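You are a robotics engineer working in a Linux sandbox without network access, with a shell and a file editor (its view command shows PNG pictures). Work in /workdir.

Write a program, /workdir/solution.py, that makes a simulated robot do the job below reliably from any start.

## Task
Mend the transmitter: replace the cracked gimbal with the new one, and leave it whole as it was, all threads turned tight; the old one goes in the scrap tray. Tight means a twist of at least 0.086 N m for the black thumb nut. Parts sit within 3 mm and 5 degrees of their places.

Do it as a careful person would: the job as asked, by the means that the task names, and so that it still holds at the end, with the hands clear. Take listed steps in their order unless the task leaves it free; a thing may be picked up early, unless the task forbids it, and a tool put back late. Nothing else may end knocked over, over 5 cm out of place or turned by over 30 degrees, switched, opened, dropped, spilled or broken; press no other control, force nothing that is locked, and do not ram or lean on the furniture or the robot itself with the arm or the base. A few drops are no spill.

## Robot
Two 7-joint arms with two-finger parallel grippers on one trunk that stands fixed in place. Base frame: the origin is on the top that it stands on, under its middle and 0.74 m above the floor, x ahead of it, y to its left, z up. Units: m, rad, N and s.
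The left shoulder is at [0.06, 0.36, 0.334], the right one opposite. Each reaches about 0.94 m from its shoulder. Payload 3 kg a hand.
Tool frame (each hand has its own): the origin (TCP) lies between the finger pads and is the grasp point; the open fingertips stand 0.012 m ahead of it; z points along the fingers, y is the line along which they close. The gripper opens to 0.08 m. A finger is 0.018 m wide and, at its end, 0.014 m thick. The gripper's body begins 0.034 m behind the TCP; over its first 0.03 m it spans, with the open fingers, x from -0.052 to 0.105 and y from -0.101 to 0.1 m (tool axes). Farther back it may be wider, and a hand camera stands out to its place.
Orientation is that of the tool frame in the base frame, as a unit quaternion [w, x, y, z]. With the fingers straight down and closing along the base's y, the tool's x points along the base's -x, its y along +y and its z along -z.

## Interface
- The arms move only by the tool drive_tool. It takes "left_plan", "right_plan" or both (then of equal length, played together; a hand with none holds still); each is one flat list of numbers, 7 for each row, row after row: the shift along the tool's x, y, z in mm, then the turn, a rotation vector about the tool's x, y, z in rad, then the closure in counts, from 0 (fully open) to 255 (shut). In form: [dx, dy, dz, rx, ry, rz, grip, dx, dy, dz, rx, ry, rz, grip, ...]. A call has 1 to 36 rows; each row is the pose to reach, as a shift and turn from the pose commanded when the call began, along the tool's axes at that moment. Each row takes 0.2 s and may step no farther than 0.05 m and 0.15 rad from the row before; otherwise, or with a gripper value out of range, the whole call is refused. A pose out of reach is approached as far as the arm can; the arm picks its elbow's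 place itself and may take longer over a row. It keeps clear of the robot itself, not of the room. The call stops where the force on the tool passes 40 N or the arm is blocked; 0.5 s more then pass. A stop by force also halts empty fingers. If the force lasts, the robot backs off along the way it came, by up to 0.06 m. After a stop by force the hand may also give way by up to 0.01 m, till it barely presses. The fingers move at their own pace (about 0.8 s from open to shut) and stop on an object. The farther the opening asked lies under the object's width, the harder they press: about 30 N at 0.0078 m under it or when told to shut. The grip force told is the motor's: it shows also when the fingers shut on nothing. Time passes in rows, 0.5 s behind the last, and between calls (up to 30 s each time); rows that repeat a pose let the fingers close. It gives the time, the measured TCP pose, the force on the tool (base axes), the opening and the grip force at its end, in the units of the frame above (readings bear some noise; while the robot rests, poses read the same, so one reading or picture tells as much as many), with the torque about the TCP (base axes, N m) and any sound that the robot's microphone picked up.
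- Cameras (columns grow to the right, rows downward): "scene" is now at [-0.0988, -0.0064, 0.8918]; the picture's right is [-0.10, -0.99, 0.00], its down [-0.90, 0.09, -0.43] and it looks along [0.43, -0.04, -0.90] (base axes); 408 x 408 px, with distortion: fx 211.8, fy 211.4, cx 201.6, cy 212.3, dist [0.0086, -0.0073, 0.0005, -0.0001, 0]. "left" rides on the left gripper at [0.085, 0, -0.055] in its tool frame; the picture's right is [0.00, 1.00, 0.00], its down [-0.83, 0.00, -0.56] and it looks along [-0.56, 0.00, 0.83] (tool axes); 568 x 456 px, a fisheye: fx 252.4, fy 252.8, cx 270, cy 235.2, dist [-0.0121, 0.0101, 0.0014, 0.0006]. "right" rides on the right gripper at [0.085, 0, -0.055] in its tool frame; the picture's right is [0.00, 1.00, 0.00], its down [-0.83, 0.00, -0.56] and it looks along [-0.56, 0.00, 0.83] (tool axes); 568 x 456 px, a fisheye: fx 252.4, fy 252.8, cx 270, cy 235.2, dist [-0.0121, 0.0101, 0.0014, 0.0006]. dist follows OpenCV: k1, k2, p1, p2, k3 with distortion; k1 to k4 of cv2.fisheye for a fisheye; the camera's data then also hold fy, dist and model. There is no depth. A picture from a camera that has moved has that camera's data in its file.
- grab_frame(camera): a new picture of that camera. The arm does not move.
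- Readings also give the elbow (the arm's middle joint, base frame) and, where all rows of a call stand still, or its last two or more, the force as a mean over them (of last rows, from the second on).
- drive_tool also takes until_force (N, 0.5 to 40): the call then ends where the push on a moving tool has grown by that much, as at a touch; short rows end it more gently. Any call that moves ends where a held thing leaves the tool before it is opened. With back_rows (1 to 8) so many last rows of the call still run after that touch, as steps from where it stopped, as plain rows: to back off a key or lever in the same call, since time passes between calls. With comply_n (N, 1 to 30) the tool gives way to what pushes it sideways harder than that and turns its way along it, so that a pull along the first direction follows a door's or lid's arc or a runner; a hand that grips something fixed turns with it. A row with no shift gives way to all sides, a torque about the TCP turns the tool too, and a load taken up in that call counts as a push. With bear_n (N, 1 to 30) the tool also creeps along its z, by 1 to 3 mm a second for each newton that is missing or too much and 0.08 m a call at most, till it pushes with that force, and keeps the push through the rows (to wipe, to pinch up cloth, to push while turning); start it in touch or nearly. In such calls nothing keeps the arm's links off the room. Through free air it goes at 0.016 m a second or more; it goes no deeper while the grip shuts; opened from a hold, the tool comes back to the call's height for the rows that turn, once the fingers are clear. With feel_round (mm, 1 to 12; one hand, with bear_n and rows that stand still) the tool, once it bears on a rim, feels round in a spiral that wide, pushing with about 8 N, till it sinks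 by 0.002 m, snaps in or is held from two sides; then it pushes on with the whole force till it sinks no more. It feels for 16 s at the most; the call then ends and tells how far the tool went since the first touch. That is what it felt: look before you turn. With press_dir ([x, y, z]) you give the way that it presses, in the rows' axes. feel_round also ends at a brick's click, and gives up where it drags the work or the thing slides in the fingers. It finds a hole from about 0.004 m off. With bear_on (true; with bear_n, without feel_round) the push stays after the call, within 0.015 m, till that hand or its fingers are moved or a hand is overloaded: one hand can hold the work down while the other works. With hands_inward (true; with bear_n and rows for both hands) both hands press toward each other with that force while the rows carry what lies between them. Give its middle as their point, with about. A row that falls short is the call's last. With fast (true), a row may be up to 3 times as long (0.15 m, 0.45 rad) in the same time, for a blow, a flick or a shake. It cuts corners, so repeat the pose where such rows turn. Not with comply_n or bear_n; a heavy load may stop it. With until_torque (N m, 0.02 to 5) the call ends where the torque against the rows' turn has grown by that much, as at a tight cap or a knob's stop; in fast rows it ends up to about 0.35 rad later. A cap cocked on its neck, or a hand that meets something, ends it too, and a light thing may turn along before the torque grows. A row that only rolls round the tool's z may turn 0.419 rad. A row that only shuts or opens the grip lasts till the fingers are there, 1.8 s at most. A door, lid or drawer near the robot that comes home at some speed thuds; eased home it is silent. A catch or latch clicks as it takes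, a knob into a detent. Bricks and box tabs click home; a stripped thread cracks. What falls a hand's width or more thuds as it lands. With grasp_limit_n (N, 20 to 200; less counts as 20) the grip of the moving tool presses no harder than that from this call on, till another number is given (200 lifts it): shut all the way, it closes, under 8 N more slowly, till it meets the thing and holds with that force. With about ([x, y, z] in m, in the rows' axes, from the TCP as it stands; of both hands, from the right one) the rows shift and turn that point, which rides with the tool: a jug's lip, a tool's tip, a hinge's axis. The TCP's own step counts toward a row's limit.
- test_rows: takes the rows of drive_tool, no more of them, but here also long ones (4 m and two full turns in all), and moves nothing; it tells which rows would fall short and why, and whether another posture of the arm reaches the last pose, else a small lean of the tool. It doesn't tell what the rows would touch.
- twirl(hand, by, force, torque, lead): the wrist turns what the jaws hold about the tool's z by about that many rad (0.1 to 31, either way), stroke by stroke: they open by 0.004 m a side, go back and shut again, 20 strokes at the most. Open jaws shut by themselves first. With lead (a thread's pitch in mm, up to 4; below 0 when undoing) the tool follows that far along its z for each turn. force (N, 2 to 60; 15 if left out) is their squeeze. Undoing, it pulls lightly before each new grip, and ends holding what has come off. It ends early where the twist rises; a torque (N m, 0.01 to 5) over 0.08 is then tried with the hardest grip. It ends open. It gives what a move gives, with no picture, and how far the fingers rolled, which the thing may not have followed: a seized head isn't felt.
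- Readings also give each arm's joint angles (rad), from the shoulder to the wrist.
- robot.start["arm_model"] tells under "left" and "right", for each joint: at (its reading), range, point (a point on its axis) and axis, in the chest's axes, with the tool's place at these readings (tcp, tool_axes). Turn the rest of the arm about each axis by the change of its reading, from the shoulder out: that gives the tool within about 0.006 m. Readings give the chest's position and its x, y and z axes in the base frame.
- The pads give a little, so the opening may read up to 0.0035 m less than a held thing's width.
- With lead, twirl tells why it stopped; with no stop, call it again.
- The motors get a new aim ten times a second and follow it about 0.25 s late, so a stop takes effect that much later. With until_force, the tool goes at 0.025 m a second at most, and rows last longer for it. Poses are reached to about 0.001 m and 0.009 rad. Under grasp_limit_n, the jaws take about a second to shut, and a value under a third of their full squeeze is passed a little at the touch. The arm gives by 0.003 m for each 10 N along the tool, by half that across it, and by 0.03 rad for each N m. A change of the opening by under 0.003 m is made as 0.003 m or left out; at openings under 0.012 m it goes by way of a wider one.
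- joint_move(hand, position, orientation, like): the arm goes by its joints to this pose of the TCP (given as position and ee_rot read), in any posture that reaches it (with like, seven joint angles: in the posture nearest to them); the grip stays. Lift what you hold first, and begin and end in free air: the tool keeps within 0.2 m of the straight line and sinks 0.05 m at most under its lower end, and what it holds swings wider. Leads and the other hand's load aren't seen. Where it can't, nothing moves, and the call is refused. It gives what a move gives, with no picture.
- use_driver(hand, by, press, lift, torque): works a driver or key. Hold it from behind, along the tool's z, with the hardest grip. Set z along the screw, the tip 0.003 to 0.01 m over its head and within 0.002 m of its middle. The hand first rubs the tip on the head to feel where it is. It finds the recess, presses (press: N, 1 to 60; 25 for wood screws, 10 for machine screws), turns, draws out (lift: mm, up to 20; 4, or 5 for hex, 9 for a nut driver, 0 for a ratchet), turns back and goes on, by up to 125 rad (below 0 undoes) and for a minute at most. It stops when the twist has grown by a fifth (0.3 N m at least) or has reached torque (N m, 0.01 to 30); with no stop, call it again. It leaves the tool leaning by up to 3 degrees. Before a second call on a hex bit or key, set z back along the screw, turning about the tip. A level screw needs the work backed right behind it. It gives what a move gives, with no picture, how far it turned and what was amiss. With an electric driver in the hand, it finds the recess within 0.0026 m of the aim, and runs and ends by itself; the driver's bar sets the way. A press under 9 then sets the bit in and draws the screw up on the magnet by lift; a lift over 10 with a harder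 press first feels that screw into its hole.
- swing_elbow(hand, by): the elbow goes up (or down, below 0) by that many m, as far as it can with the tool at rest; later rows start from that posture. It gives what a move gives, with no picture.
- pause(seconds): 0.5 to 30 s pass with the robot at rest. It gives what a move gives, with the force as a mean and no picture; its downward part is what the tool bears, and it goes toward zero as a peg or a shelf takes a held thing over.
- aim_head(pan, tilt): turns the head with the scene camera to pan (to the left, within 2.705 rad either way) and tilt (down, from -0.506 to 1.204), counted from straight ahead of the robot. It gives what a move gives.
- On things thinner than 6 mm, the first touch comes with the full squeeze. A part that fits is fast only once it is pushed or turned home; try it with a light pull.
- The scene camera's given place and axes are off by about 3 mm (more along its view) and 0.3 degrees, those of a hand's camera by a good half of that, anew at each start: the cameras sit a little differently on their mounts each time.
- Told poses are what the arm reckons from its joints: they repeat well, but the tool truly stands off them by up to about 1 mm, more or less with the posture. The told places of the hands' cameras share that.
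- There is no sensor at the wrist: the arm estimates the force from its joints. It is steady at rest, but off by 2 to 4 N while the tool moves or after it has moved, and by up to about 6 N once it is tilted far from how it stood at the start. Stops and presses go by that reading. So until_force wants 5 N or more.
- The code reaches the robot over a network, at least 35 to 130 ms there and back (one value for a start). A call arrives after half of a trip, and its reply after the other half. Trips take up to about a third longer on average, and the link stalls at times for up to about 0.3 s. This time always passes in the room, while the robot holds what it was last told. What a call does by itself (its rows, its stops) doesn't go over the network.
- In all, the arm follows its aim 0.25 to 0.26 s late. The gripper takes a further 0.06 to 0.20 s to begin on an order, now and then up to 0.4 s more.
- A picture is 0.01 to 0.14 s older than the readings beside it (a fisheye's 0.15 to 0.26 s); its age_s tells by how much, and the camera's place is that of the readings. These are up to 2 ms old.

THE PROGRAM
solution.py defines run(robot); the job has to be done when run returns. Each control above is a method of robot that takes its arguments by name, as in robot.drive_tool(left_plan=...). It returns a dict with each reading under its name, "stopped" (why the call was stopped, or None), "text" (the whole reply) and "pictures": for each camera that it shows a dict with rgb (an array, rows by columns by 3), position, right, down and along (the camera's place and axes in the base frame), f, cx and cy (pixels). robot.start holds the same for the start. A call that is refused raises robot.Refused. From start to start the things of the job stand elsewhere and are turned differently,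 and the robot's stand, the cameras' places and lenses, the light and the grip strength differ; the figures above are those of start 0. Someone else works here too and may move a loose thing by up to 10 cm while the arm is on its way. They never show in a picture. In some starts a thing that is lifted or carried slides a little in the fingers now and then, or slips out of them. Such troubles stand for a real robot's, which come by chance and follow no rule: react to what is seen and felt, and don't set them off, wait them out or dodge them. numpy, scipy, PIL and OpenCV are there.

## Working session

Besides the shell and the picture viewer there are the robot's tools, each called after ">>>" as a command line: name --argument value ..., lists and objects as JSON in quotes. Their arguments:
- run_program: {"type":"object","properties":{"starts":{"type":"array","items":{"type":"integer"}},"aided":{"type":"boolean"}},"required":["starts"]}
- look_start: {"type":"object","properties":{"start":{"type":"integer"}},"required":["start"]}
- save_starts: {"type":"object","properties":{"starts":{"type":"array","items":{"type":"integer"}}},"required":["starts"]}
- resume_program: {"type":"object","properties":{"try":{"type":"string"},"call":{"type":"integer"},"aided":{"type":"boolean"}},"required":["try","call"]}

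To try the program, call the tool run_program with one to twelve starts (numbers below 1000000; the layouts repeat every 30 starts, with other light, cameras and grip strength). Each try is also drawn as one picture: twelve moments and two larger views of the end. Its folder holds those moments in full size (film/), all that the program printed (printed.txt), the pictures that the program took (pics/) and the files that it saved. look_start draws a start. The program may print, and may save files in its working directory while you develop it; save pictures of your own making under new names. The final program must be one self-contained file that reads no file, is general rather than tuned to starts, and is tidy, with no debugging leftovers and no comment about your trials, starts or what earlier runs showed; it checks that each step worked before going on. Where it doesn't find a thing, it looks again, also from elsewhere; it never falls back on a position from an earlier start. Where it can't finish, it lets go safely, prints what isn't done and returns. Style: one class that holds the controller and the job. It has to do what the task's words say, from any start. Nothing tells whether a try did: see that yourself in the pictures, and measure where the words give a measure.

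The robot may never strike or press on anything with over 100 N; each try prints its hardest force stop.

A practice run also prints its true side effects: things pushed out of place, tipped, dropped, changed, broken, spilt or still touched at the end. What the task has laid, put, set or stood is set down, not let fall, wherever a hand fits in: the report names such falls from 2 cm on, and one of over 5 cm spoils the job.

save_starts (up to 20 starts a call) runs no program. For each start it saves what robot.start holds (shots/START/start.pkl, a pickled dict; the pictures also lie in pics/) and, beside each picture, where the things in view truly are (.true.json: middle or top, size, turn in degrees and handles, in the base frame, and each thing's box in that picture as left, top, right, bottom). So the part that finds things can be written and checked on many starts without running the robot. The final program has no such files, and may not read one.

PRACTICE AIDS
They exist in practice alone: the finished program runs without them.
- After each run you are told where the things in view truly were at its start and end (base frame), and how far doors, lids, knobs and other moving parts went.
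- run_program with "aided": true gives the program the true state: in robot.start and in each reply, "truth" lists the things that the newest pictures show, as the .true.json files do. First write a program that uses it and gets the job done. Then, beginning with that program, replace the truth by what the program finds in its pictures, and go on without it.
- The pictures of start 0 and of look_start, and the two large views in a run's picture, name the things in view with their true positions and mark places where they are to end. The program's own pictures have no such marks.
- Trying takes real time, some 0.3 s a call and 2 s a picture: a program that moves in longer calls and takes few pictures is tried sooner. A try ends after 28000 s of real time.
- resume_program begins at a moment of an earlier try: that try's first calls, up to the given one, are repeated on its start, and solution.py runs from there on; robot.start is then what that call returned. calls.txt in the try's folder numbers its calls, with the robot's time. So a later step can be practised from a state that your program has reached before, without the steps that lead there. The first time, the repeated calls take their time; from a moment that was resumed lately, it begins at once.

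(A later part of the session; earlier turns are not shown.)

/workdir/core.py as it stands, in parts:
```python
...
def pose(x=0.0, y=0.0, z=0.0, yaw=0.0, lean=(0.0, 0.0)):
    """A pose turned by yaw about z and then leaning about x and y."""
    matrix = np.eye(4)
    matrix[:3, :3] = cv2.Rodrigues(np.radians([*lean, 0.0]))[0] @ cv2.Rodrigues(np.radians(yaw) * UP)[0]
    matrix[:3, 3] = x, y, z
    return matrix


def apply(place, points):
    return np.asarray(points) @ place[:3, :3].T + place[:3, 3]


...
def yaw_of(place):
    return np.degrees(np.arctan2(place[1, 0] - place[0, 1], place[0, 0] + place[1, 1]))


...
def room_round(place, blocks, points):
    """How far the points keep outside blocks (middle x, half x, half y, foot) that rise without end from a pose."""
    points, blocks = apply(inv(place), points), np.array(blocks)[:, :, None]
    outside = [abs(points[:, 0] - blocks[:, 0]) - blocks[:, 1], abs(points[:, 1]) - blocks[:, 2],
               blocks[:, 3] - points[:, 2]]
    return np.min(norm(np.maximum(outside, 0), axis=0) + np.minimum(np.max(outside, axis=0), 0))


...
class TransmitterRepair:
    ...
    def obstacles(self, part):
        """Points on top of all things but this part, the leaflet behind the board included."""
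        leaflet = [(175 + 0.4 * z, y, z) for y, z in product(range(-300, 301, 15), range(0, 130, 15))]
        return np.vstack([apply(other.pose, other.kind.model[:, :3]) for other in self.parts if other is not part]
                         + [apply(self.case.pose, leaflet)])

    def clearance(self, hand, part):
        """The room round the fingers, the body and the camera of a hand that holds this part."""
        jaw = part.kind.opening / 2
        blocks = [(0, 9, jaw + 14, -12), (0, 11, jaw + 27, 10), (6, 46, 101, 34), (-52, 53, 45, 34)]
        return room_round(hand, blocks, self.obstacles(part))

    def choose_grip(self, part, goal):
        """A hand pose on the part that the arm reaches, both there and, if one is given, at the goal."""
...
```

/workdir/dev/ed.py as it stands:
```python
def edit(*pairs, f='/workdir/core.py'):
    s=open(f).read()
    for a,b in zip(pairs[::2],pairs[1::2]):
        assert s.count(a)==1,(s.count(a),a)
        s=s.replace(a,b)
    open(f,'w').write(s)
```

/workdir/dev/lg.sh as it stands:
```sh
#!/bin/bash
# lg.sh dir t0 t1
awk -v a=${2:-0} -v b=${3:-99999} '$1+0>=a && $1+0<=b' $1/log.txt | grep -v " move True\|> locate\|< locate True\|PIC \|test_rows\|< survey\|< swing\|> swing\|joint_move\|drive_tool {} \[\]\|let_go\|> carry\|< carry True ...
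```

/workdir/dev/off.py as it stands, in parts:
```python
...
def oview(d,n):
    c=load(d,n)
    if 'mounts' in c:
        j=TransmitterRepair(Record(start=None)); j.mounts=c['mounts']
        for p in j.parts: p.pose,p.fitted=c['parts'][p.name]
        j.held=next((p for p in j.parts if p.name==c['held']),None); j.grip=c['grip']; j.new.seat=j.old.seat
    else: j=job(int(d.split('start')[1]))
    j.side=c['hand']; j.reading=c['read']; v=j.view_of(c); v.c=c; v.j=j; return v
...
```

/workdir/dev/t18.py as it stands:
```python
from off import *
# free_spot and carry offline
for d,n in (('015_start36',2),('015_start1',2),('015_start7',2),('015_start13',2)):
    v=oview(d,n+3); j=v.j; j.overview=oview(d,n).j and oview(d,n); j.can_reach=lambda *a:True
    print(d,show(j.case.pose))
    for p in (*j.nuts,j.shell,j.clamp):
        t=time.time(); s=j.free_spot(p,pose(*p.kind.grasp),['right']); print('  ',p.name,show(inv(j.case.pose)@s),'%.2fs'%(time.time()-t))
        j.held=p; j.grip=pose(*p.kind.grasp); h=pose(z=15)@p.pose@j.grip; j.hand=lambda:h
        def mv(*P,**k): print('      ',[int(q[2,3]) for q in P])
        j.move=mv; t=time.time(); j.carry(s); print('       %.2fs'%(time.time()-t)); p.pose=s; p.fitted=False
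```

>>> run_program --starts '[13,36,4,11,12,14,15,16,17,18,20,21]' --aided true

```text
start 13: the program ran to its end; ended at 260 s after 138 calls; force stops 0; side effects: none; picture: runs/016_start13/film.png
truly, at the start (base frame, m): new gimbal middle [0.155, -0.038, 0.042], turned -102.0 degrees; right gimbal middle [0.228, 0.084, 0.048], turned -90.0 degrees; white face shell middle [0.22, 0.13, 0.05], turned -90.0 degrees; cracked gimbal middle [0.228, 0.176, 0.048], turned -90.0 degrees; scrap tray top [0.286, -0.11, 0.014], turned 90.0 degrees; transmitter leaflet middle [0.527, 0.068, 0.133], turned -83.0 degrees; orange fuse middle [0.347, 0.545, 0.02], turned -90.0 degrees; battery pack leaflet middle [0.503, 0.72, 0.133], turned -90.0 degrees; blue pack lid middle [0.277, 0.535, 0.017], turned -90.0 degrees; gold thumb nut middle [0.342, 0.658, 0.006], turned -90.0 degrees; gold thumb nut middle [0.292, 0.658, 0.006], turned -90.0 degrees; scrap tray middle [0.286, -0.11, 0.024], turned -90.0 degrees; grey cell spacer middle [0.19, 0.535, 0.01], turned -90.0 degrees
truly, at the end (base frame, m): new gimbal middle [0.155, -0.038, 0.042], turned -102.0 degrees; right gimbal middle [0.228, 0.085, 0.048], turned -89.0 degrees; gimbal clamp middle [0.227, 0.131, 0.053], turned -89.0 degrees; white face shell middle [0.22, 0.131, 0.05], turned -89.0 degrees; black thumb nut middle [0.348, 0.043, 0.016], turned 23.0 degrees; black thumb nut middle [0.349, -0.014, 0.016], turned 114.0 degrees; cracked gimbal middle [0.227, 0.177, 0.048], turned -89.0 degrees; scrap tray top [0.286, -0.11, 0.014], turned 90.0 degrees; battery pack leaflet middle [0.503, 0.72, 0.133], turned -90.0 degrees; orange fuse middle [0.347, 0.545, 0.02], turned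 -90.0 degrees; blue pack lid middle [0.277, 0.535, 0.017], turned -90.0 degrees; gold thumb nut middle [0.342, 0.658, 0.006], turned -90.0 degrees; gold thumb nut middle [0.292, 0.658, 0.006], turned -90.0 degrees; copper bus plate middle [0.31, 0.727, 0.006], turned -90.0 degrees; grey cell spacer middle [0.19, 0.535, 0.01], turned -90.0 degrees; orange t-shirt middle [0.133, -0.622, 0.04], its own corners (two of the hem, then the upper outer ends) [[0.143, -0.504, 0.002], [0.152, -0.633, 0.002], [0.03, -0.521, 0.002], [0.204, -0.549, 0.001]], the middle of its top edge [0.11, -0.756, 0.005], 13% lying open
Stopped, because the face shell is out of reach. Not done: take off the face shell; take off the gimbal clamp; put the cracked gimbal in the scrap tray; fit the new gimbal; fit the gimbal clamp; fit the face shell; tighten the right thumb nut; tighten the left thumb nut.
t 259.7 pics 16 calls 138

start 36: the program ran to its end; ended at 239 s after 119 calls; force stops 0; side effects: none; picture: runs/016_start36/film.png
truly, at the start (base frame, m): new gimbal middle [0.182, 0.179, 0.042], turned 128.0 degrees; right gimbal middle [0.228, -0.016, 0.048], turned -90.0 degrees; gimbal clamp middle [0.228, 0.03, 0.053], turned -90.0 degrees; white face shell middle [0.22, 0.03, 0.05], turned -90.0 degrees; black thumb nut middle [0.176, 0.096, 0.058], turned -90.0 degrees; black thumb nut middle [0.176, -0.036, 0.058], turned -90.0 degrees; cracked gimbal middle [0.228, 0.076, 0.048], turned -90.0 degrees; scrap tray top [0.286, -0.21, 0.014], turned 90.0 degrees; transmitter leaflet middle [0.533, 0.085, 0.133], turned -94.0 degrees; orange fuse middle [0.347, 0.445, 0.02], turned -90.0 degrees; blue pack lid middle [0.277, 0.435, 0.017], turned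 -90.0 degrees; battery pack leaflet middle [0.503, 0.62, 0.133], turned -90.0 degrees; scrap tray middle [0.286, -0.21, 0.024], turned -90.0 degrees; gold thumb nut middle [0.342, 0.558, 0.006], turned -90.0 degrees; green repair board middle [0.265, 0.03, 0.01], turned -90.0 degrees; grey cell spacer middle [0.19, 0.435, 0.01], turned -90.0 degrees
truly, at the end (base frame, m): new gimbal middle [0.182, 0.179, 0.042], turned 128.0 degrees; right gimbal middle [0.227, -0.016, 0.048], turned -90.0 degrees; gimbal clamp middle [0.227, 0.03, 0.053], turned -90.0 degrees; white face shell middle [0.219, 0.03, 0.05], turned -90.0 degrees; black thumb nut middle [0.348, -0.062, 0.016], turned 112.0 degrees; black thumb nut middle [0.348, -0.114, 0.016], turned 113.0 degrees; cracked gimbal middle [0.227, 0.076, 0.048], turned -90.0 degrees; scrap tray top [0.286, -0.21, 0.014], turned 90.0 degrees; battery pack leaflet middle [0.503, 0.62, 0.133], turned -90.0 degrees; orange fuse middle [0.347, 0.445, 0.02], turned -90.0 degrees; gold thumb nut middle [0.342, 0.558, 0.006], turned -90.0 degrees; gold thumb nut middle [0.292, 0.558, 0.006], turned -90.0 degrees; copper bus plate middle [0.31, 0.627, 0.006], turned -90.0 degrees; blue pack lid middle [0.277, 0.435, 0.017], turned -90.0 degrees; copper bus plate middle [0.31, 0.703, 0.006], turned -90.0 degrees; cell holder middle [0.21, 0.62, 0.055], turned -90.0 degrees
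Stopped, because the face shell is out of reach. Not done: take off the face shell; take off the gimbal clamp; put the cracked gimbal in the scrap tray; fit the new gimbal; fit the gimbal clamp; fit the face shell; tighten the right thumb nut; tighten the left thumb nut.
t 239.2 pics 16 calls 119

start 4: the program ran to its end; ended at 228 s after 110 calls; force stops 0; side effects: none; picture: runs/016_start4/film.png
truly, at the start (base frame, m): new gimbal middle [0.197, -0.135, 0.042], turned 142.0 degrees; right gimbal middle [0.278, -0.016, 0.048], turned -90.0 degrees; gimbal clamp middle [0.278, 0.03, 0.053], turned -90.0 degrees; white face shell middle [0.27, 0.03, 0.05], turned -90.0 degrees; black thumb nut middle [0.226, 0.096, 0.058], turned -90.0 degrees; black thumb nut middle [0.226, -0.036, 0.058], turned -90.0 degrees; cracked gimbal middle [0.278, 0.076, 0.048], turned -90.0 degrees; scrap tray top [0.336, -0.21, 0.014], turned 90.0 degrees; transmitter leaflet middle [0.579, 0.041, 0.133], turned -84.0 degrees; scrap tray middle [0.336, -0.21, 0.024], turned -90.0 degrees
truly, at the end (base frame, m): new gimbal middle [0.197, -0.135, 0.042], turned 142.0 degrees; right gimbal middle [0.278, -0.016, 0.048], turned -90.0 degrees; gimbal clamp middle [0.278, 0.03, 0.053], turned -90.0 degrees; white face shell middle [0.269, 0.029, 0.05], turned -90.0 degrees; black thumb nut middle [0.397, -0.06, 0.016], turned 113.0 degrees; black thumb nut middle [0.399, -0.114, 0.016], turned 112.0 degrees; cracked gimbal middle [0.277, 0.075, 0.048], turned -90.0 degrees; scrap tray top [0.336, -0.21, 0.014], turned 90.0 degrees; battery pack leaflet middle [0.553, 0.62, 0.133], turned -90.0 degrees; orange fuse middle [0.397, 0.445, 0.02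], turned -90.0 degrees; gold thumb nut middle [0.392, 0.558, 0.006], turned -90.0 degrees; gold thumb nut middle [0.342, 0.558, 0.006], turned -90.0 degrees; copper bus plate middle [0.36, 0.627, 0.006], turned -90.0 degrees; blue pack lid middle [0.327, 0.435, 0.017], turned -90.0 degrees; cell holder middle [0.26, 0.62, 0.055], turned -90.0 degrees; copper bus plate middle [0.36, 0.703, 0.006], turned -90.0 degrees
Stopped, because the face shell is out of reach. Not done: take off the face shell; take off the gimbal clamp; put the cracked gimbal in the scrap tray; fit the new gimbal; fit the gimbal clamp; fit the face shell; tighten the right thumb nut; tighten the left thumb nut.
t 228.3 pics 17 calls 110

start 11: the program ran to its end; ended at 230 s after 106 calls; force stops 0; side effects: none; picture: runs/016_start11/film.png
truly, at the start (base frame, m): new gimbal middle [0.208, -0.108, 0.042], turned -4.0 degrees; right gimbal middle [0.278, 0.034, 0.048], turned -90.0 degrees; gimbal clamp middle [0.278, 0.08, 0.053], turned -90.0 degrees; white face shell middle [0.27, 0.08, 0.05], turned -90.0 degrees; black thumb nut middle [0.226, 0.146, 0.058], turned -90.0 degrees; black thumb nut middle [0.226, 0.014, 0.058], turned -90.0 degrees; cracked gimbal middle [0.278, 0.126, 0.048], turned -90.0 degrees; scrap tray top [0.336, -0.16, 0.014], turned 90.0 degrees; transmitter leaflet middle [0.581, 0.1, 0.133], turned -98.0 degrees; orange fuse middle [0.397, 0.495, 0.02], turned -90.0 degrees; blue pack lid middle [0.327, 0.485, 0.017], turned -90.0 degrees; green repair board middle [0.315, 0.08, 0.01], turned -90.0 degrees; scrap tray middle [0.336, -0.16, 0.024], turned -90.0 degrees; transmitter lower shell middle [0.284, 0.08, 0.036],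 turned -90.0 degrees
truly, at the end (base frame, m): new gimbal middle [0.208, -0.108, 0.042], turned -4.0 degrees; right gimbal middle [0.278, 0.034, 0.048], turned -90.0 degrees; gimbal clamp middle [0.278, 0.08, 0.053], turned -90.0 degrees; white face shell middle [0.269, 0.08, 0.05], turned -90.0 degrees; black thumb nut middle [0.398, -0.008, 0.016], turned 112.0 degrees; black thumb nut middle [0.398, -0.064, 0.016], turned 113.0 degrees; cracked gimbal middle [0.277, 0.126, 0.048], turned -90.0 degrees; scrap tray top [0.336, -0.16, 0.014], turned 90.0 degrees; battery pack leaflet middle [0.554, 0.67, 0.133], turned -90.0 degrees; orange fuse middle [0.397, 0.495, 0.02], turned -90.0 degrees; gold thumb nut middle [0.392, 0.608, 0.006], turned -90.0 degrees; blue pack lid middle [0.327, 0.485, 0.017], turned -90.0 degrees; gold thumb nut middle [0.342, 0.608, 0.006], turned -90.0 degrees; copper bus plate middle [0.36, 0.677, 0.006], turned -90.0 degrees; cell holder middle [0.26, 0.67, 0.055], turned -90.0 degrees; grey cell spacer middle [0.24, 0.485, 0.01], turned -90.0 degrees
Stopped, because the face shell is out of reach. Not done: take off the face shell; take off the gimbal clamp; put the cracked gimbal in the scrap tray; fit the new gimbal; fit the gimbal clamp; fit the face shell; tighten the right thumb nut; tighten the left thumb nut.
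t 229.8 pics 16 calls 106

start 12: the program ran to its end; ended at 229 s after 107 calls; force stops 0; side effects: none; picture: runs/016_start12/film.png
truly, at the start (base frame, m): new gimbal middle [0.237, -0.121, 0.042], turned -134.0 degrees; right gimbal middle [0.278, 0.034, 0.048], turned -90.0 degrees; gimbal clamp middle [0.278, 0.08, 0.053], turned -90.0 degrees; white face shell middle [0.27, 0.08, 0.05], turned -90.0 degrees; black thumb nut middle [0.226, 0.146, 0.058], turned -90.0 degrees; black thumb nut middle [0.226, 0.014, 0.058], turned -90.0 degrees; cracked gimbal middle [0.278, 0.126, 0.048], turned -90.0 degrees; scrap tray top [0.336, -0.16, 0.014], turned 90.0 degrees; transmitter leaflet middle [0.594, -0.008, 0.133], turned -95.0 degrees; green repair board middle [0.315, 0.08, 0.01], turned -90.0 degrees; transmitter lower shell middle [0.284, 0.08, 0.036], turned -90.0 degrees; scrap tray middle [0.336, -0.16, 0.024], turned -90.0 degrees; orange fuse middle [0.397, 0.495, 0.02], turned -90.0 degrees; blue pack lid middle [0.327, 0.485, 0.017], turned -90.0 degrees
truly, at the end (base frame, m): new gimbal middle [0.237, -0.121, 0.042], turned -134.0 degrees; right gimbal middle [0.278, 0.034, 0.048], turned -90.0 degrees; gimbal clamp middle [0.278, 0.08, 0.053], turned -90.0 degrees; white face shell middle [0.269, 0.08, 0.05], turned -90.0 degrees; black thumb nut middle [0.398, -0.014, 0.016], turned 113.0 degrees; black thumb nut middle [0.398, -0.065, 0.016], turned 113.0 degrees; cracked gimbal middle [0.278, 0.125, 0.048], turned -90.0 degrees; scrap tray top [0.336, -0.16, 0.014], turned 90.0 degrees; battery pack leaflet middle [0.554, 0.67, 0.133], turned -90.0 degrees; orange fuse middle [0.397, 0.495, 0.02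], turned -90.0 degrees; gold thumb nut middle [0.392, 0.608, 0.006], turned -90.0 degrees; blue pack lid middle [0.327, 0.485, 0.017], turned -90.0 degrees; gold thumb nut middle [0.342, 0.608, 0.006], turned -90.0 degrees; copper bus plate middle [0.36, 0.677, 0.006], turned -90.0 degrees; cell holder middle [0.26, 0.67, 0.055], turned -90.0 degrees; grey cell spacer middle [0.24, 0.485, 0.01], turned -90.0 degrees
Stopped, because the face shell is out of reach. Not done: take off the face shell; take off the gimbal clamp; put the cracked gimbal in the scrap tray; fit the new gimbal; fit the gimbal clamp; fit the face shell; tighten the right thumb nut; tighten the left thumb nut.
t 228.7 pics 16 calls 107

start 14: the program ran to its end; ended at 232 s after 107 calls; force stops 0; side effects: none; picture: runs/016_start14/film.png
truly, at the start (base frame, m): new gimbal middle [0.231, -0.116, 0.042], turned 101.0 degrees; right gimbal middle [0.278, 0.034, 0.048], turned -90.0 degrees; gimbal clamp middle [0.278, 0.08, 0.053], turned -90.0 degrees; white face shell middle [0.27, 0.08, 0.05], turned -90.0 degrees; black thumb nut middle [0.226, 0.146, 0.058], turned -90.0 degrees; black thumb nut middle [0.226, 0.014, 0.058], turned -90.0 degrees; cracked gimbal middle [0.278, 0.126, 0.048], turned -90.0 degrees; scrap tray top [0.336, -0.16, 0.014], turned 90.0 degrees; scrap tray middle [0.336, -0.16, 0.024], turned -90.0 degrees; transmitter leaflet middle [0.603, 0.055, 0.133], turned -92.0 degrees; orange fuse middle [0.397, 0.495, 0.02], turned -90.0 degrees; blue pack lid middle [0.327, 0.485, 0.017], turned -90.0 degrees; green repair board middle [0.315, 0.08, 0.01], turned -90.0 degrees; transmitter lower shell middle [0.284, 0.08, 0.036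], turned -90.0 degrees; grey cell spacer middle [0.24, 0.485, 0.01], turned -90.0 degrees; battery pack leaflet middle [0.553, 0.67, 0.133], turned -90.0 degrees
truly, at the end (base frame, m): new gimbal middle [0.231, -0.116, 0.042], turned 101.0 degrees; right gimbal middle [0.277, 0.034, 0.048], turned -90.0 degrees; gimbal clamp middle [0.277, 0.08, 0.053], turned -90.0 degrees; white face shell middle [0.269, 0.079, 0.05], turned -90.0 degrees; black thumb nut middle [0.397, -0.009, 0.016], turned 112.0 degrees; black thumb nut middle [0.399, -0.065, 0.016], turned 113.0 degrees; cracked gimbal middle [0.278, 0.125, 0.048], turned -90.0 degrees; scrap tray top [0.336, -0.16, 0.014], turned 90.0 degrees; battery pack leaflet middle [0.553, 0.67, 0.133], turned -90.0 degrees; orange fuse middle [0.397, 0.495, 0.02], turned -90.0 degrees; gold thumb nut middle [0.392, 0.608, 0.006], turned -90.0 degrees; blue pack lid middle [0.327, 0.485, 0.017], turned -90.0 degrees; gold thumb nut middle [0.342, 0.608, 0.006], turned -90.0 degrees; copper bus plate middle [0.36, 0.677, 0.006], turned -90.0 degrees; cell holder middle [0.26, 0.67, 0.055], turned -90.0 degrees; grey cell spacer middle [0.24, 0.485, 0.01], turned -90.0 degrees
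Stopped, because the face shell is out of reach. Not done: take off the face shell; take off the gimbal clamp; put the cracked gimbal in the scrap tray; fit the new gimbal; fit the gimbal clamp; fit the face shell; tighten the right thumb nut; tighten the left thumb nut.
t 231.8 pics 16 calls 107

start 15: the program ran to its end; ended at 229 s after 107 calls; force stops 0; side effects: none; picture: runs/016_start15/film.png
truly, at the start (base frame, m): new gimbal middle [0.228, -0.078, 0.042], turned -90.0 degrees; right gimbal middle [0.278, 0.034, 0.048], turned -90.0 degrees; gimbal clamp middle [0.278, 0.08, 0.053], turned -90.0 degrees; white face shell middle [0.27, 0.08, 0.05], turned -90.0 degrees; black thumb nut middle [0.226, 0.146, 0.058], turned -90.0 degrees; black thumb nut middle [0.226, 0.014, 0.058], turned -90.0 degrees; cracked gimbal middle [0.278, 0.126, 0.048], turned -90.0 degrees; scrap tray top [0.336, -0.16, 0.014], turned 90.0 degrees; transmitter leaflet middle [0.579, 0.013, 0.133], turned -86.0 degrees; green repair board middle [0.315, 0.08, 0.01], turned -90.0 degrees; orange fuse middle [0.397, 0.495, 0.02], turned -90.0 degrees; transmitter lower shell middle [0.284, 0.08, 0.036], turned -90.0 degrees; blue pack lid middle [0.327, 0.485, 0.017], turned -90.0 degrees
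truly, at the end (base frame, m): new gimbal middle [0.228, -0.078, 0.042], turned -90.0 degrees; right gimbal middle [0.277, 0.034, 0.048], turned -90.0 degrees; gimbal clamp middle [0.277, 0.08, 0.053], turned -90.0 degrees; white face shell middle [0.269, 0.08, 0.05], turned -90.0 degrees; black thumb nut middle [0.397, -0.013, 0.016], turned 111.0 degrees; black thumb nut middle [0.397, -0.065, 0.016], turned 115.0 degrees; cracked gimbal middle [0.277, 0.125, 0.048], turned -90.0 degrees; scrap tray top [0.336, -0.16, 0.014], turned 90.0 degrees; battery pack leaflet middle [0.554, 0.67, 0.133], turned -90.0 degrees; orange fuse middle [0.397, 0.495, 0.02], turned -90.0 degrees; gold thumb nut middle [0.392, 0.608, 0.006], turned -90.0 degrees; blue pack lid middle [0.327, 0.485, 0.017], turned -90.0 degrees; gold thumb nut middle [0.342, 0.608, 0.006], turned -90.0 degrees; copper bus plate middle [0.36, 0.677, 0.006], turned -90.0 degrees; cell holder middle [0.26, 0.67, 0.055], turned -90.0 degrees; grey cell spacer middle [0.24, 0.485, 0.01], turned -90.0 degrees
Stopped, because the face shell is out of reach. Not done: take off the face shell; take off the gimbal clamp; put the cracked gimbal in the scrap tray; fit the new gimbal; fit the gimbal clamp; fit the face shell; tighten the right thumb nut; tighten the left thumb nut.
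t 229.2 pics 16 calls 107

start 16: the program ran to its end; ended at 227 s after 107 calls; force stops 0; side effects: none; picture: runs/016_start16/film.png
truly, at the start (base frame, m): new gimbal middle [0.22, -0.06, 0.042], turned -42.0 degrees; right gimbal middle [0.278, 0.084, 0.048], turned -90.0 degrees; gimbal clamp middle [0.278, 0.13, 0.053], turned -90.0 degrees; white face shell middle [0.27, 0.13, 0.05], turned -90.0 degrees; black thumb nut middle [0.226, 0.196, 0.058], turned -90.0 degrees; black thumb nut middle [0.226, 0.064, 0.058], turned -90.0 degrees; cracked gimbal middle [0.278, 0.176, 0.048], turned -90.0 degrees; scrap tray top [0.336, -0.11, 0.014], turned 90.0 degrees; transmitter leaflet middle [0.591, 0.076, 0.133], turned -85.0 degrees; orange fuse middle [0.397, 0.545, 0.02], turned -90.0 degrees; blue pack lid middle [0.327, 0.535, 0.017], turned -90.0 degrees; scrap tray middle [0.336, -0.11, 0.024], turned -90.0 degrees; grey cell spacer middle [0.24, 0.535, 0.01], turned -90.0 degrees; battery pack leaflet middle [0.554, 0.72, 0.133], turned -90.0 degrees; gold thumb nut middle [0.392, 0.658, 0.006], turned -90.0 degrees; green repair board middle [0.315, 0.13, 0.01], turned -90.0 degrees
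truly, at the end (base frame, m): new gimbal middle [0.22, -0.06, 0.042], turned -42.0 degrees; right gimbal middle [0.278, 0.084, 0.048], turned -90.0 degrees; gimbal clamp middle [0.277, 0.13, 0.053], turned -90.0 degrees; white face shell middle [0.27, 0.13, 0.05], turned -90.0 degrees; black thumb nut middle [0.4, 0.041, 0.016], turned 114.0 degrees; black thumb nut middle [0.398, -0.014, 0.016], turned 113.0 degrees; cracked gimbal middle [0.277, 0.176, 0.048], turned -90.0 degrees; scrap tray top [0.336, -0.11, 0.014], turned 90.0 degrees; orange fuse middle [0.397, 0.545, 0.02], turned -90.0 degrees; battery pack leaflet middle [0.554, 0.72, 0.133], turned -90.0 degrees; blue pack lid middle [0.327, 0.535, 0.017], turned -90.0 degrees; gold thumb nut middle [0.392, 0.658, 0.006], turned -90.0 degrees; gold thumb nut middle [0.342, 0.658, 0.006], turned -90.0 degrees; grey cell spacer middle [0.24, 0.535, 0.01], turned -90.0 degrees; copper bus plate middle [0.36, 0.727, 0.006], turned -90.0 degrees; orange t-shirt middle [0.183, -0.622, 0.04], its own corners (two of the hem, then the upper outer ends) [[0.193, -0.505, 0.002], [0.202, -0.633, 0.002], [0.079, -0.521, 0.002], [0.254, -0.549, 0.001]], the middle of its top edge [0.159, -0.756, 0.005], 13% lying open
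Stopped, because the face shell is out of reach. Not done: take off the face shell; take off the gimbal clamp; put the cracked gimbal in the scrap tray; fit the new gimbal; fit the gimbal clamp; fit the face shell; tighten the right thumb nut; tighten the left thumb nut.
t 226.7 pics 16 calls 107

start 17: the program ran to its end; ended at 231 s after 106 calls; force stops 0; side effects: none; picture: runs/016_start17/film.png
truly, at the start (base frame, m): new gimbal middle [0.212, -0.09, 0.042], turned 21.0 degrees; right gimbal middle [0.278, 0.034, 0.048], turned -90.0 degrees; gimbal clamp middle [0.278, 0.08, 0.053], turned -90.0 degrees; white face shell middle [0.27, 0.08, 0.05], turned -90.0 degrees; black thumb nut middle [0.226, 0.146, 0.058], turned -90.0 degrees; black thumb nut middle [0.226, 0.014, 0.058], turned -90.0 degrees; cracked gimbal middle [0.278, 0.126, 0.048], turned -90.0 degrees; scrap tray top [0.336, -0.16, 0.014], turned 90.0 degrees; transmitter leaflet middle [0.587, 0.091, 0.133], turned -89.0 degrees; orange fuse middle [0.397, 0.495, 0.02], turned -90.0 degrees; scrap tray middle [0.336, -0.16, 0.024], turned -90.0 degrees; battery pack leaflet middle [0.554, 0.67, 0.133], turned -90.0 degrees; blue pack lid middle [0.327, 0.485, 0.017], turned -90.0 degrees; gold thumb nut middle [0.392, 0.608, 0.006], turned -90.0 degrees
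truly, at the end (base frame, m): new gimbal middle [0.212, -0.09, 0.042], turned 21.0 degrees; right gimbal middle [0.277, 0.034, 0.048], turned -90.0 degrees; gimbal clamp middle [0.277, 0.08, 0.053], turned -90.0 degrees; white face shell middle [0.269, 0.079, 0.05], turned -90.0 degrees; black thumb nut middle [0.399, -0.008, 0.016], turned 112.0 degrees; black thumb nut middle [0.399, -0.064, 0.016], turned 113.0 degrees; cracked gimbal middle [0.277, 0.125, 0.048], turned -90.0 degrees; scrap tray top [0.336, -0.16, 0.014], turned 90.0 degrees; battery pack leaflet middle [0.554, 0.67, 0.133], turned -90.0 degrees; orange fuse middle [0.397, 0.495, 0.02], turned -90.0 degrees; gold thumb nut middle [0.392, 0.608, 0.006], turned -90.0 degrees; blue pack lid middle [0.327, 0.485, 0.017], turned -90.0 degrees; gold thumb nut middle [0.342, 0.608, 0.006], turned -90.0 degrees; copper bus plate middle [0.36, 0.677, 0.006], turned -90.0 degrees; cell holder middle [0.26, 0.67, 0.055], turned -90.0 degrees; grey cell spacer middle [0.24, 0.485, 0.01], turned -90.0 degrees
Stopped, because the face shell is out of reach. Not done: take off the face shell; take off the gimbal clamp; put the cracked gimbal in the scrap tray; fit the new gimbal; fit the gimbal clamp; fit the face shell; tighten the right thumb nut; tighten the left thumb nut.
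t 230.7 pics 16 calls 106

start 18: the program ran to its end; ended at 234 s after 107 calls; force stops 0; side effects: none; picture: runs/016_start18/film.png
truly, at the start (base frame, m): new gimbal middle [0.201, -0.142, 0.042], turned 90.0 degrees; right gimbal middle [0.278, 0.034, 0.048], turned -90.0 degrees; gimbal clamp middle [0.278, 0.08, 0.053], turned -90.0 degrees; white face shell middle [0.27, 0.08, 0.05], turned -90.0 degrees; black thumb nut middle [0.226, 0.146, 0.058], turned -90.0 degrees; black thumb nut middle [0.226, 0.014, 0.058], turned -90.0 degrees; cracked gimbal middle [0.278, 0.126, 0.048], turned -90.0 degrees; scrap tray top [0.336, -0.16, 0.014], turned 90.0 degrees; transmitter leaflet middle [0.572, 0.154, 0.133], turned -91.0 degrees; orange fuse middle [0.397, 0.495, 0.02], turned -90.0 degrees; blue pack lid middle [0.327, 0.485, 0.017], turned -90.0 degrees; scrap tray middle [0.336, -0.16, 0.024], turned -90.0 degrees; green repair board middle [0.315, 0.08, 0.01], turned -90.0 degrees; transmitter lower shell middle [0.284, 0.08, 0.036], turned -90.0 degrees; grey cell spacer middle [0.24, 0.485, 0.01], turned -90.0 degrees; gold thumb nut middle [0.392, 0.608, 0.006], turned -90.0 degrees
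truly, at the end (base frame, m): new gimbal middle [0.201, -0.142, 0.042], turned 90.0 degrees; right gimbal middle [0.277, 0.034, 0.048], turned -90.0 degrees; gimbal clamp middle [0.277, 0.079, 0.053], turned -90.0 degrees; white face shell middle [0.269, 0.079, 0.05], turned -90.0 degrees; black thumb nut middle [0.399, -0.008, 0.016], turned 112.0 degrees; black thumb nut middle [0.398, -0.064, 0.016], turned 113.0 degrees; cracked gimbal middle [0.277, 0.125, 0.048], turned -90.0 degrees; scrap tray top [0.336, -0.16, 0.014], turned 90.0 degrees; battery pack leaflet middle [0.554, 0.67, 0.133], turned -90.0 degrees; orange fuse middle [0.397, 0.495, 0.02], turned -90.0 degrees; gold thumb nut middle [0.392, 0.608, 0.006], turned -90.0 degrees; blue pack lid middle [0.327, 0.485, 0.017], turned -90.0 degrees; gold thumb nut middle [0.342, 0.608, 0.006], turned -90.0 degrees; copper bus plate middle [0.36, 0.677, 0.006], turned -90.0 degrees; cell holder middle [0.26, 0.67, 0.055], turned -90.0 degrees; grey cell spacer middle [0.24, 0.485, 0.01], turned -90.0 degrees
Stopped, because the face shell is out of reach. Not done: take off the face shell; take off the gimbal clamp; put the cracked gimbal in the scrap tray; fit the new gimbal; fit the gimbal clamp; fit the face shell; tighten the right thumb nut; tighten the left thumb nut.
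t 234.4 pics 16 calls 107

start 20: the program ran to its end; ended at 228 s after 107 calls; force stops 0; side effects: none; picture: runs/016_start20/film.png
truly, at the start (base frame, m): new gimbal middle [0.224, -0.133, 0.042], turned -165.0 degrees; right gimbal middle [0.278, 0.034, 0.048], turned -90.0 degrees; gimbal clamp middle [0.278, 0.08, 0.053], turned -90.0 degrees; white face shell middle [0.27, 0.08, 0.05], turned -90.0 degrees; black thumb nut middle [0.226, 0.146, 0.058], turned -90.0 degrees; black thumb nut middle [0.226, 0.014, 0.058], turned -90.0 degrees; cracked gimbal middle [0.278, 0.126, 0.048], turned -90.0 degrees; scrap tray top [0.336, -0.16, 0.014], turned 90.0 degrees; transmitter leaflet middle [0.578, 0.002, 0.133], turned -92.0 degrees; scrap tray middle [0.336, -0.16, 0.024], turned -90.0 degrees; green repair board middle [0.315, 0.08, 0.01], turned -90.0 degrees; orange fuse middle [0.397, 0.495, 0.02], turned -90.0 degrees; transmitter lower shell middle [0.284, 0.08, 0.036], turned -90.0 degrees; blue pack lid middle [0.327, 0.485, 0.017], turned -90.0 degrees
truly, at the end (base frame, m): new gimbal middle [0.224, -0.133, 0.042], turned -165.0 degrees; right gimbal middle [0.277, 0.035, 0.048], turned -90.0 degrees; gimbal clamp middle [0.277, 0.081, 0.053], turned -90.0 degrees; white face shell middle [0.269, 0.081, 0.05], turned -90.0 degrees; black thumb nut middle [0.397, -0.012, 0.016], turned 112.0 degrees; black thumb nut middle [0.399, -0.064, 0.016], turned 112.0 degrees; cracked gimbal middle [0.277, 0.127, 0.048], turned -90.0 degrees; scrap tray top [0.336, -0.16, 0.014], turned 90.0 degrees; battery pack leaflet middle [0.554, 0.67, 0.133], turned -90.0 degrees; orange fuse middle [0.397, 0.495,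 0.02], turned -90.0 degrees; gold thumb nut middle [0.392, 0.608, 0.006], turned -90.0 degrees; blue pack lid middle [0.327, 0.485, 0.017], turned -90.0 degrees; gold thumb nut middle [0.342, 0.608, 0.006], turned -90.0 degrees; copper bus plate middle [0.36, 0.677, 0.006], turned -90.0 degrees; cell holder middle [0.26, 0.67, 0.055], turned -90.0 degrees; grey cell spacer middle [0.24, 0.485, 0.01], turned -90.0 degrees
Stopped, because the face shell is out of reach. Not done: take off the face shell; take off the gimbal clamp; put the cracked gimbal in the scrap tray; fit the new gimbal; fit the gimbal clamp; fit the face shell; tighten the right thumb nut; tighten the left thumb nut.
t 228.4 pics 16 calls 107

start 21: the program ran to its end; ended at 229 s after 107 calls; force stops 0; side effects: none; picture: runs/016_start21/film.png
truly, at the start (base frame, m): new gimbal middle [0.229, -0.167, 0.042], turned -127.0 degrees; right gimbal middle [0.278, 0.034, 0.048], turned -90.0 degrees; white face shell middle [0.27, 0.08, 0.05], turned -90.0 degrees; black thumb nut middle [0.226, 0.146, 0.058], turned -90.0 degrees; black thumb nut middle [0.226, 0.014, 0.058], turned -90.0 degrees; cracked gimbal middle [0.278, 0.126, 0.048], turned -90.0 degrees; scrap tray top [0.336, -0.16, 0.014], turned 90.0 degrees; transmitter leaflet middle [0.613, 0.044, 0.133], turned -91.0 degrees; scrap tray middle [0.336, -0.16, 0.024], turned -90.0 degrees; orange fuse middle [0.397, 0.495, 0.02], turned -90.0 degrees
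truly, at the end (base frame, m): new gimbal middle [0.229, -0.167, 0.042], turned -127.0 degrees; right gimbal middle [0.277, 0.034, 0.048], turned -90.0 degrees; gimbal clamp middle [0.277, 0.08, 0.053], turned -90.0 degrees; white face shell middle [0.269, 0.08, 0.05], turned -90.0 degrees; black thumb nut middle [0.399, -0.013, 0.016], turned 112.0 degrees; black thumb nut middle [0.399, -0.065, 0.016], turned 113.0 degrees; cracked gimbal middle [0.277, 0.126, 0.048], turned -90.0 degrees; scrap tray top [0.336, -0.16, 0.014], turned 90.0 degrees; battery pack leaflet middle [0.554, 0.67, 0.133], turned -90.0 degrees; orange fuse middle [0.397, 0.495, 0.02], turned -90.0 degrees; gold thumb nut middle [0.392, 0.608, 0.006], turned -90.0 degrees; blue pack lid middle [0.327, 0.485, 0.017], turned -90.0 degrees; gold thumb nut middle [0.342, 0.608, 0.006], turned -90.0 degrees; copper bus plate middle [0.36, 0.677, 0.006], turned -90.0 degrees; cell holder middle [0.26, 0.67, 0.055], turned -90.0 degrees; grey cell spacer middle [0.24, 0.485, 0.01], turned -90.0 degrees
Stopped, because the face shell is out of reach. Not done: take off the face shell; take off the gimbal clamp; put the cracked gimbal in the scrap tray; fit the new gimbal; fit the gimbal clamp; fit the face shell; tighten the right thumb nut; tighten the left thumb nut.
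t 229.1 pics 16 calls 107
```

```bash
cd /workdir/dev && cat > t19.py <<'EOF'
from off import *
v=oview('016_start11',15); j=v.j
print([(p.name,p.fitted) for p in j.parts])
for p in (j.shell,):
    hand=p.pose@pose(*p.kind.grasp); jaw=p.kind.opening/2
    blocks = [(0, 9, jaw + 14, -12), (0, 11, jaw + 27, 10), (6, 46, 101, 34), (-52, 53, 45, 34)]
    for o in j.parts:
        if o is not p: print(o.name, [round(room_round(hand,[b],apply(o.pose,o.kind.model[:,:3])),1) for b in blocks])
EOF
python3 t19.py | sed 's/np.float64//g'; ./lg.sh ../runs/016_start13 0 260 150 | head -90
```

```text
[('lower shell', False), ('face shell', True), ('gimbal clamp', True), ('right thumb nut', False), ('left thumb nut', False), ('cracked gimbal', True), ('good gimbal', True), ('new gimbal', False), ('scrap tray', False)]
lower shell [(26.0), (35.3), (44.1), (47.7)]
gimbal clamp [(-5.3), (16.7), (40.7), (40.7)]
right thumb nut [(164.6), (161.2), (117.8), (178.8)]
left thumb nut [(134.5), (135.5), (109.5), (155.3)]
cracked gimbal [(1.8), (1.1), (21.9), (24.6)]
good gimbal [(2.0), (1.1), (22.1), (24.8)]
new gimbal [(135.6), (127.6), (89.8), (134.1)]
scrap tray [(160.0), (151.4), (110.1), (162.7)]
 0.0 > inspect
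 0.8 > use_arm right
 8.4 > survey lower shell
 11.8 track face shell False q 0.00 None 
 11.8 < use_arm None
 11.8 > survey scrap tray new gimbal
 14.4 track scrap tray False q 0.00 None 
 14.4 track new gimbal False q 0.00 None 
 18.7 track face shell True q 0.96 [219.9 130. 34.2 -0.1 0.1 0.2] ERR [-0. 0. -0.3] yaw -0.1 tilt 0
 18.7 < inspect None
 18.7 > unscrew right thumb nut
 18.7 > survey lower shell scrap tray new gimbal
 21.4 track face shell True q 0.94 [219.4 130. 34.5 -0.1 0.1 -0.2] ERR [-0.6 0. 0. ] yaw -0.1 tilt 0
 21.4 track scrap tray True q 0.79 [284. -108.1 11. -0.3 0.1 0. ] ERR [-2. 1.9 1. ] yaw -0.3 tilt 0
 21.4 track new gimbal True q 0.91 [153.7 -40. 6.9 -12.4 -0.1 0.2] ERR [-1.2 -2. -3.6] yaw -0.4 tilt 0
 21.4 < free_spot [348.5 -14. 10.5 0. 0. 0. ]
 21.4 > stroke_at [175.4 64.2 52.5 -0.1 0. 0. ]
 21.4 < stroke_at (-5.2 174.8)
 21.4 > reach_nut right thumb nut -5.2
 26.5 track face shell True q 0.93 [219.8 129.9 34.5 -0. 0.2 0. ] ERR [-0.2 -0.2 -0. ] yaw -0.0 tilt 0
 28.7 < reach_nut None
 28.7 > spin right thumb nut 2340 (-5.2 174.8)
 97.0 < spin None
 100.5 track face shell True q 0.85 [219.6 129.7 34.2 0. 0.2 0.1] ERR [-0.4 -0.4 -0.3] yaw 0.0 tilt 0
 100.5 < lies_at True
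 100.5 > set_down fn
 105.4 hold right thumb nut True q 1.00 [0. -0. -15.4 0. 0.1 0.1] [349. -14. 31.2 0.2 -0.1 0.1] ERR [0. 0.1 0.2] yaw 156.2 tilt 0
 110.2 move False [348.5 -14. 21.9 -0. -0.1 -0.1] off [0.6 -0.4 3.6 0.2 -0.1 0.1] F [1.4, 0.1, 0.2] gap 15.6 q [0.5 0.4 0.3 2.5 -0.5 0.2 1.2] #48
 113.6 < set_down True
 114.6 track right thumb nut True q 1.00 [347.7 -14.4 10.5 0.2 -0. 0. ] ERR [-1.3 -0.4 0.5] yaw 156.2 tilt 0
 114.6 < lies_at True
 114.6 < unscrew None
 114.6 > unscrew left thumb nut
 114.6 > survey lower shell scrap tray new gimbal
 117.9 track face shell True q 0.92 [218.8 130.4 34.4 0.1 0.1 -0.2] ERR [-1.3 0.4 -0.1] yaw 0.1 tilt 0
 117.9 track scrap tray True q 0.77 [283.6 -107.3 11. -0.1 0.2 0. ] ERR [-2.4 2.7 1. ] yaw -0.1 tilt 0
 117.9 track new gimbal True q 0.89 [153.5 -39.6 6.7 -12.2 0.1 0.2] ERR [-1.4 -1.6 -3.8] yaw -0.2 tilt 0
 117.9 < free_spot [347.9 42.5 10.4 0. 0. 0. ]
 117.9 > stroke_at [174.7 196.3 52.4 0.1 0. 0. ]
 117.9 cannot reach [174.7 196.3 67.1 -176.6 0. 0. ]
 117.9 cannot reach [174.7 196.3 67.1 -160.6 0. 0. ]
 117.9 cannot reach [174.7 196.3 67.1 -144.6 0. 0. ]
 117.9 cannot reach [174.7 196.3 67.1 -128.6 0. 0. ]
 117.9 cannot reach [174.7 196.3 67.1 -112.6 0. 0. ]
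 117.9 cannot reach [174.7 196.3 67.1 -96.6 0. 0. ]
 117.9 cannot reach [174.7 196.3 67.1 -80.6 0. 0. ]
 117.9 cannot reach [174.7 196.3 67.1 138.4 0. 0. ]
 117.9 cannot reach [174.7 196.3 67.1 154.4 0. 0. ]
 117.9 cannot reach [174.7 196.3 67.1 170.4 0. 0. ]
 117.9 cannot reach [174.7 196.3 67.1 -173.6 0. 0. ]
 117.9 cannot reach [174.7 196.3 67.1 -157.6 0. 0. ]
 117.9 cannot reach [174.7 196.3 67.1 -141.6 0. 0. ]
 117.9 cannot reach [174.7 196.3 67.1 -125.6 0. 0. ]
 117.9 cannot reach [174.7 196.3 67.1 93.4 0. 0. ]
 117.9 cannot reach [174.7 196.3 67.1 109.4 0. 0. ]
 117.9 cannot reach [174.7 196.3 67.1 125.4 0. 0. ]
 117.9 cannot reach [174.7 196.3 67.1 141.4 0. 0. ]
 117.9 < stroke_at (62.4 152.4)
 117.9 > reach_nut left thumb nut 62.4
 125.0 track face shell True q 0.93 [219.4 129.9 34.3 0.1 -0.1 0.2] ERR [-0.5 -0.1 -0.2] yaw 0.1 tilt 0
 127.1 < reach_nut None
 127.1 > spin left thumb nut 2340 (62.4 152.4)
 220.1 < spin None
 223.7 track face shell True q 0.93 [219.9 130.3 34.3 0.6 -0.1 0.1] ERR [-0.1 -0.7 -0.2] yaw -0.4 tilt 0
 223.7 < lies_at True
 223.7 > set_down fn
 229.1 hold left thumb nut True q 0.81 [0. -0. -15.1 0. 0. 0. ] [348. 42.5 41.7 -0.2 -0.1 0. ] ERR [0. -0.5 -0.3] yaw -113.2 tilt 0
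 231.6 hold left thumb nut True q 1.00 [0. -0. -15.3 0. 0. 0.1] [347.4 42.7 27.1 0.3 -0.1 0.1] ERR [0.4 -0.2 0.1] yaw -112.7 tilt 0
 235.9 move False [347.8 42.6 21.6 -0. -0. -0.1] off [0. 0.1 3.6 -0.1 0.3 -0.1] F [1.4, -1.6, -0.2] gap 15.6 q [0.5 0.5 0.3 2.4 -0.5 0.3 1.3] #120
 239.4 < set_down True
 240.5 track left thumb nut True q 1.00 [346.7 42.8 10.4 -0.1 0. 0. ] ERR [-1.3 -0.2 0.4] yaw -113.1 tilt 0
 240.5 < lies_at True
 240.5 < unscrew None
 240.5 > set_aside face shell
 240.5 > survey lower shell scrap tray new gimbal face shell
 243.4 track face shell True q 0.94 [219.2 130.4 34.4 0.6 -0.1 -0.4] ERR [-0.9 -0.5 -0.1] yaw -0.4 tilt 0
 243.4 track scrap tray True q 0.79 [283.6 -108.1 10.9 -0.3 0.2 0. ] ERR [-2.4 1.8 0.9] yaw -0.3 tilt 0
 243.4 track new gimbal True q 0.92 [153.2 -39.8 7. -12.3 0.2 0.2] ERR [-1.7 -1.9 -3.5] yaw -0.3 tilt 0
 243.4 track face shell True q 0.94 [219.2 130.5 34.4 0.6 -0.1 -0.4] ERR [-0.9 -0.5 -0.1] yaw -0.4 tilt 0
 243.4 < free_spot [292.3 326.9 10.4 0. 0. 0. ]
 243.4 > fetch face shell [292.3 326.9 10.4 0. 0. 0. ]
 243.4 > use_arm right
 243.4 < use_arm None
 243.4 < choose_grip None
 243.4 < choose_grip None
 243.4 > use_arm left
 251.9 > survey lower shell
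 254.8 track face shell True q 0.92 [220.5 129.5 35.1 0.8 0. -0.2] ERR [0.5 -1.5 0.6] yaw -0.2 tilt 0
 254.8 < use_arm None
 254.8 < choose_grip None
```

```bash
cd /workdir/dev && cat > e1.py <<'EOF'
from ed import edit
edit('''    """How far the points keep outside blocks (middle x, half x, half y, foot) that rise without end from a pose."""
    points, blocks = apply(inv(place), points), np.array(blocks)[:, :, None]
    outside = [abs(points[:, 0] - blocks[:, 0]) - blocks[:, 1], abs(points[:, 1]) - blocks[:, 2],
               blocks[:, 3] - points[:, 2]]
''','''    """How far the points keep outside blocks that stand to both sides of a pose and rise without end."""
    x, y, z = apply(inv(place), points).T
    back, front, inner, outer, foot = np.transpose(blocks)[:, :, None]
    outside = [np.maximum(back - x, x - front), np.maximum(inner - abs(y), abs(y) - outer), foot - z]
''',
'''        jaw = part.kind.opening / 2
        blocks = [(0, 9, jaw + 14, -12), (0, 11, jaw + 27, 10), (6, 46, 101, 34), (-52, 53, 45, 34)]
''','''        shut, wide = part.kind.width / 2, part.kind.opening / 2
        blocks = [(-9, 9, shut, wide + 14, -12), (-11, 11, shut, wide + 27, 10),
                  (-40, 52, -101, 101, 34), (-105, 0, -45, 45, 34)]
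''',
'''        part, things = self.held, self.obstacles(self.held)
''','''        part, things, (x, y) = self.held, self.obstacles(self.held), self.held.kind.half
''',
'''[(0, *part.kind.half, 0)]''','''[(-x, x, -y, y, 0)]''')
EOF
python3 e1.py
cat > t20.py <<'EOF'
# replay every choose_grip of a logged run with the present code
from off import *
import re,sys
for d in sys.argv[1:]:
    pic=0; out=[]
    for l in open(f'../runs/{d}/log.txt'):
        m=re.search(r'PIC (\d+)',l)
        if m: pic=int(m.group(1))
        m=re.search(r'> choose_grip ([a-z ]+?) (\[.*\]|None)',l)
        if m:
            v=oview(d,pic+1); j=v.j; j.can_reach=lambda *a:True; p=next(p for p in j.parts if p.name==m.group(1))
            g=None
            if m.group(2)!='None': a=np.array(m.group(2)[1:-1].split(),float); g=pose(*a[:4],a[4:])
            grip=j.choose_grip(p,g)
            out.append('%s %s'%(p.name[:9],None if grip is None else '%d/%d room %.1f %.1f'%(yaw_of(p.pose@grip),yaw_of(g@grip) if g is not None else 999,j.clearance(p.pose@grip,p),j.clearance(g@grip,p) if g is not None else 99)))
    print(d,' | '.join(out))
EOF
python3 t20.py 015_start{1,7,9,10,11,19,22,24,35}; python3 t18.py | head -13
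```

```text
015_start1 face shel 0/0 room 1.0 32.7 | gimbal cl 0/0 room 2.2 9.1 | cracked g 90/89 room 4.0 6.4 | new gimba 47/90 room 18.9 4.0 | gimbal cl 0/0 room 8.5 1.6 | face shel 0/0 room 31.5 0.5 | right thu 0/0 room 9.1 2.6 | left thum 0/0 room 10.8 2.8
015_start7 face shel 0/0 room 0.6 34.8 | gimbal cl 0/0 room 2.3 9.2 | cracked g 89/89 room 4.0 6.5 | new gimba -8/89 room 35.1 4.0 | new gimba -8/999 room 35.1 99.0 | new gimba -89/-90 room 5.2 6.7 | gimbal cl 0/0 room 9.3 1.6 | face shel 0/0 room 35.7 0.0 | right thu 0/0 room 8.1 2.7 | left thum 0/0 room 11.5 2.7
015_start9 face shel 0/0 room 1.4 34.5 | gimbal cl 0/0 room 2.8 9.2 | cracked g -90/-90 room 5.5 6.5 | new gimba -52/89 room 59.4 4.1 | gimbal cl 0/0 room 7.6 1.5 | face shel 0/0 room 34.6 -0.4 | right thu 0/0 room 8.8 2.9 | left thum 0/0 room 9.7 2.9
015_start10 face shel 0/0 room 1.6 34.9 | gimbal cl 0/0 room 2.5 9.9 | cracked g -89/-90 room 7.4 6.5 | new gimba -83/-90 room 43.9 6.8 | gimbal cl 0/0 room 8.1 1.6 | face shel 0/0 room 35.2 0.9 | right thu 0/0 room 8.9 2.9 | left thum 0/0 room 9.6 3.0
015_start11 right thu 0/0 room 12.3 11.1 | face shel 0/0 room 1.1 34.7 | gimbal cl 0/0 room 2.1 9.2 | cracked g 89/89 room 6.8 6.5 | new gimba -3/-90 room 27.8 7.3 | gimbal cl 0/0 room 5.8 1.6 | face shel 0/0 room 34.3 1.7 | right thu 0/0 room 11.4 2.9 | left thum 0/0 room 7.9 2.7
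015_start19 face shel 0/0 room 1.4 34.8 | gimbal cl 0/0 room 2.3 9.2 | cracked g 89/89 room 4.0 6.5 | new gimba -54/-90 room 30.9 6.8 | new gimba 35/999 room 33.2 99.0 | new gimba 0/179 room 12.7 2.5 | new gimba 0/999 room 12.7 99.0 | new gimba 0/179 room 8.3 2.5 | gimbal cl 0/0 room 7.5 1.6 | face shel 0/0 room 33.4 0.6 | right thu 0/1 room 9.4 2.5 | left thum 0/0 room 10.7 2.7
015_start22 face shel 0/0 room 1.4 34.7 | gimbal cl 0/0 room 2.5 9.2 | cracked g 90/89 room 5.5 6.5 | new gimba -41/89 room 31.8 4.2 | gimbal cl 0/0 room 9.1 1.5 | face shel 0/0 room 34.9 2.2 | right thu 0/0 room 8.8 3.0 | left thum 0/0 room 11.0 2.8
015_start24 face shel 0/0 room 0.7 34.8 | gimbal cl 0/0 room 2.1 9.2 | cracked g 89/89 room 5.4 6.4 | new gimba -36/90 room 37.1 4.2 | gimbal cl 0/0 room 8.0 1.6 | face shel 0/0 room 34.3 0.8 | right thu 0/0 room 8.2 2.9 | left thum 0/0 room 9.2 2.2
015_start35 face shel 0/0 room 1.3 34.8 | gimbal cl 0/0 room 2.3 9.2 | cracked g 90/89 room 4.0 6.5 | new gimba 18/-89 room 52.2 6.8 | new gimba 18/999 room 52.2 99.0 | new gimba 0/90 room 6.1 4.0 | gimbal cl 0/0 room 8.7 1.6 | face shel 0/0 room 35.3 0.8 | right thu 0/0 room 9.5 3.0 | left thum 0/0 room 10.0 2.8
015_start36 [219.2  29.4  10.6   0.2   0.    0. ]
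   right thumb nut [ 128.6 -144.2    0.    -0.2    0.     0. ] 0.01s
       [102, 102, 102, 102, 102, 81, 81, 77, 73, 53, 49, 45]
       0.03s
   left thumb nut [128.8 -88.2   0.   -0.2   0.    0. ] 0.01s
       [108, 108, 108, 108, 108, 108, 104, 93, 93, 90, 82, 60, 60, 60]
       0.05s
   face shell [ 81.5 195.9   0.   -0.2   0.    0. ] 0.01s
       [127, 127, 127, 127, 127, 127, 127, 127, 127, 127, 125, 95, 81]
       0.07s
   gimbal clamp [133.2  83.8   0.   -0.2   0.    0. ] 0.01s
       [111, 111, 111, 110, 110, 85, 73, 65, 60, 60]
       0.03s
```

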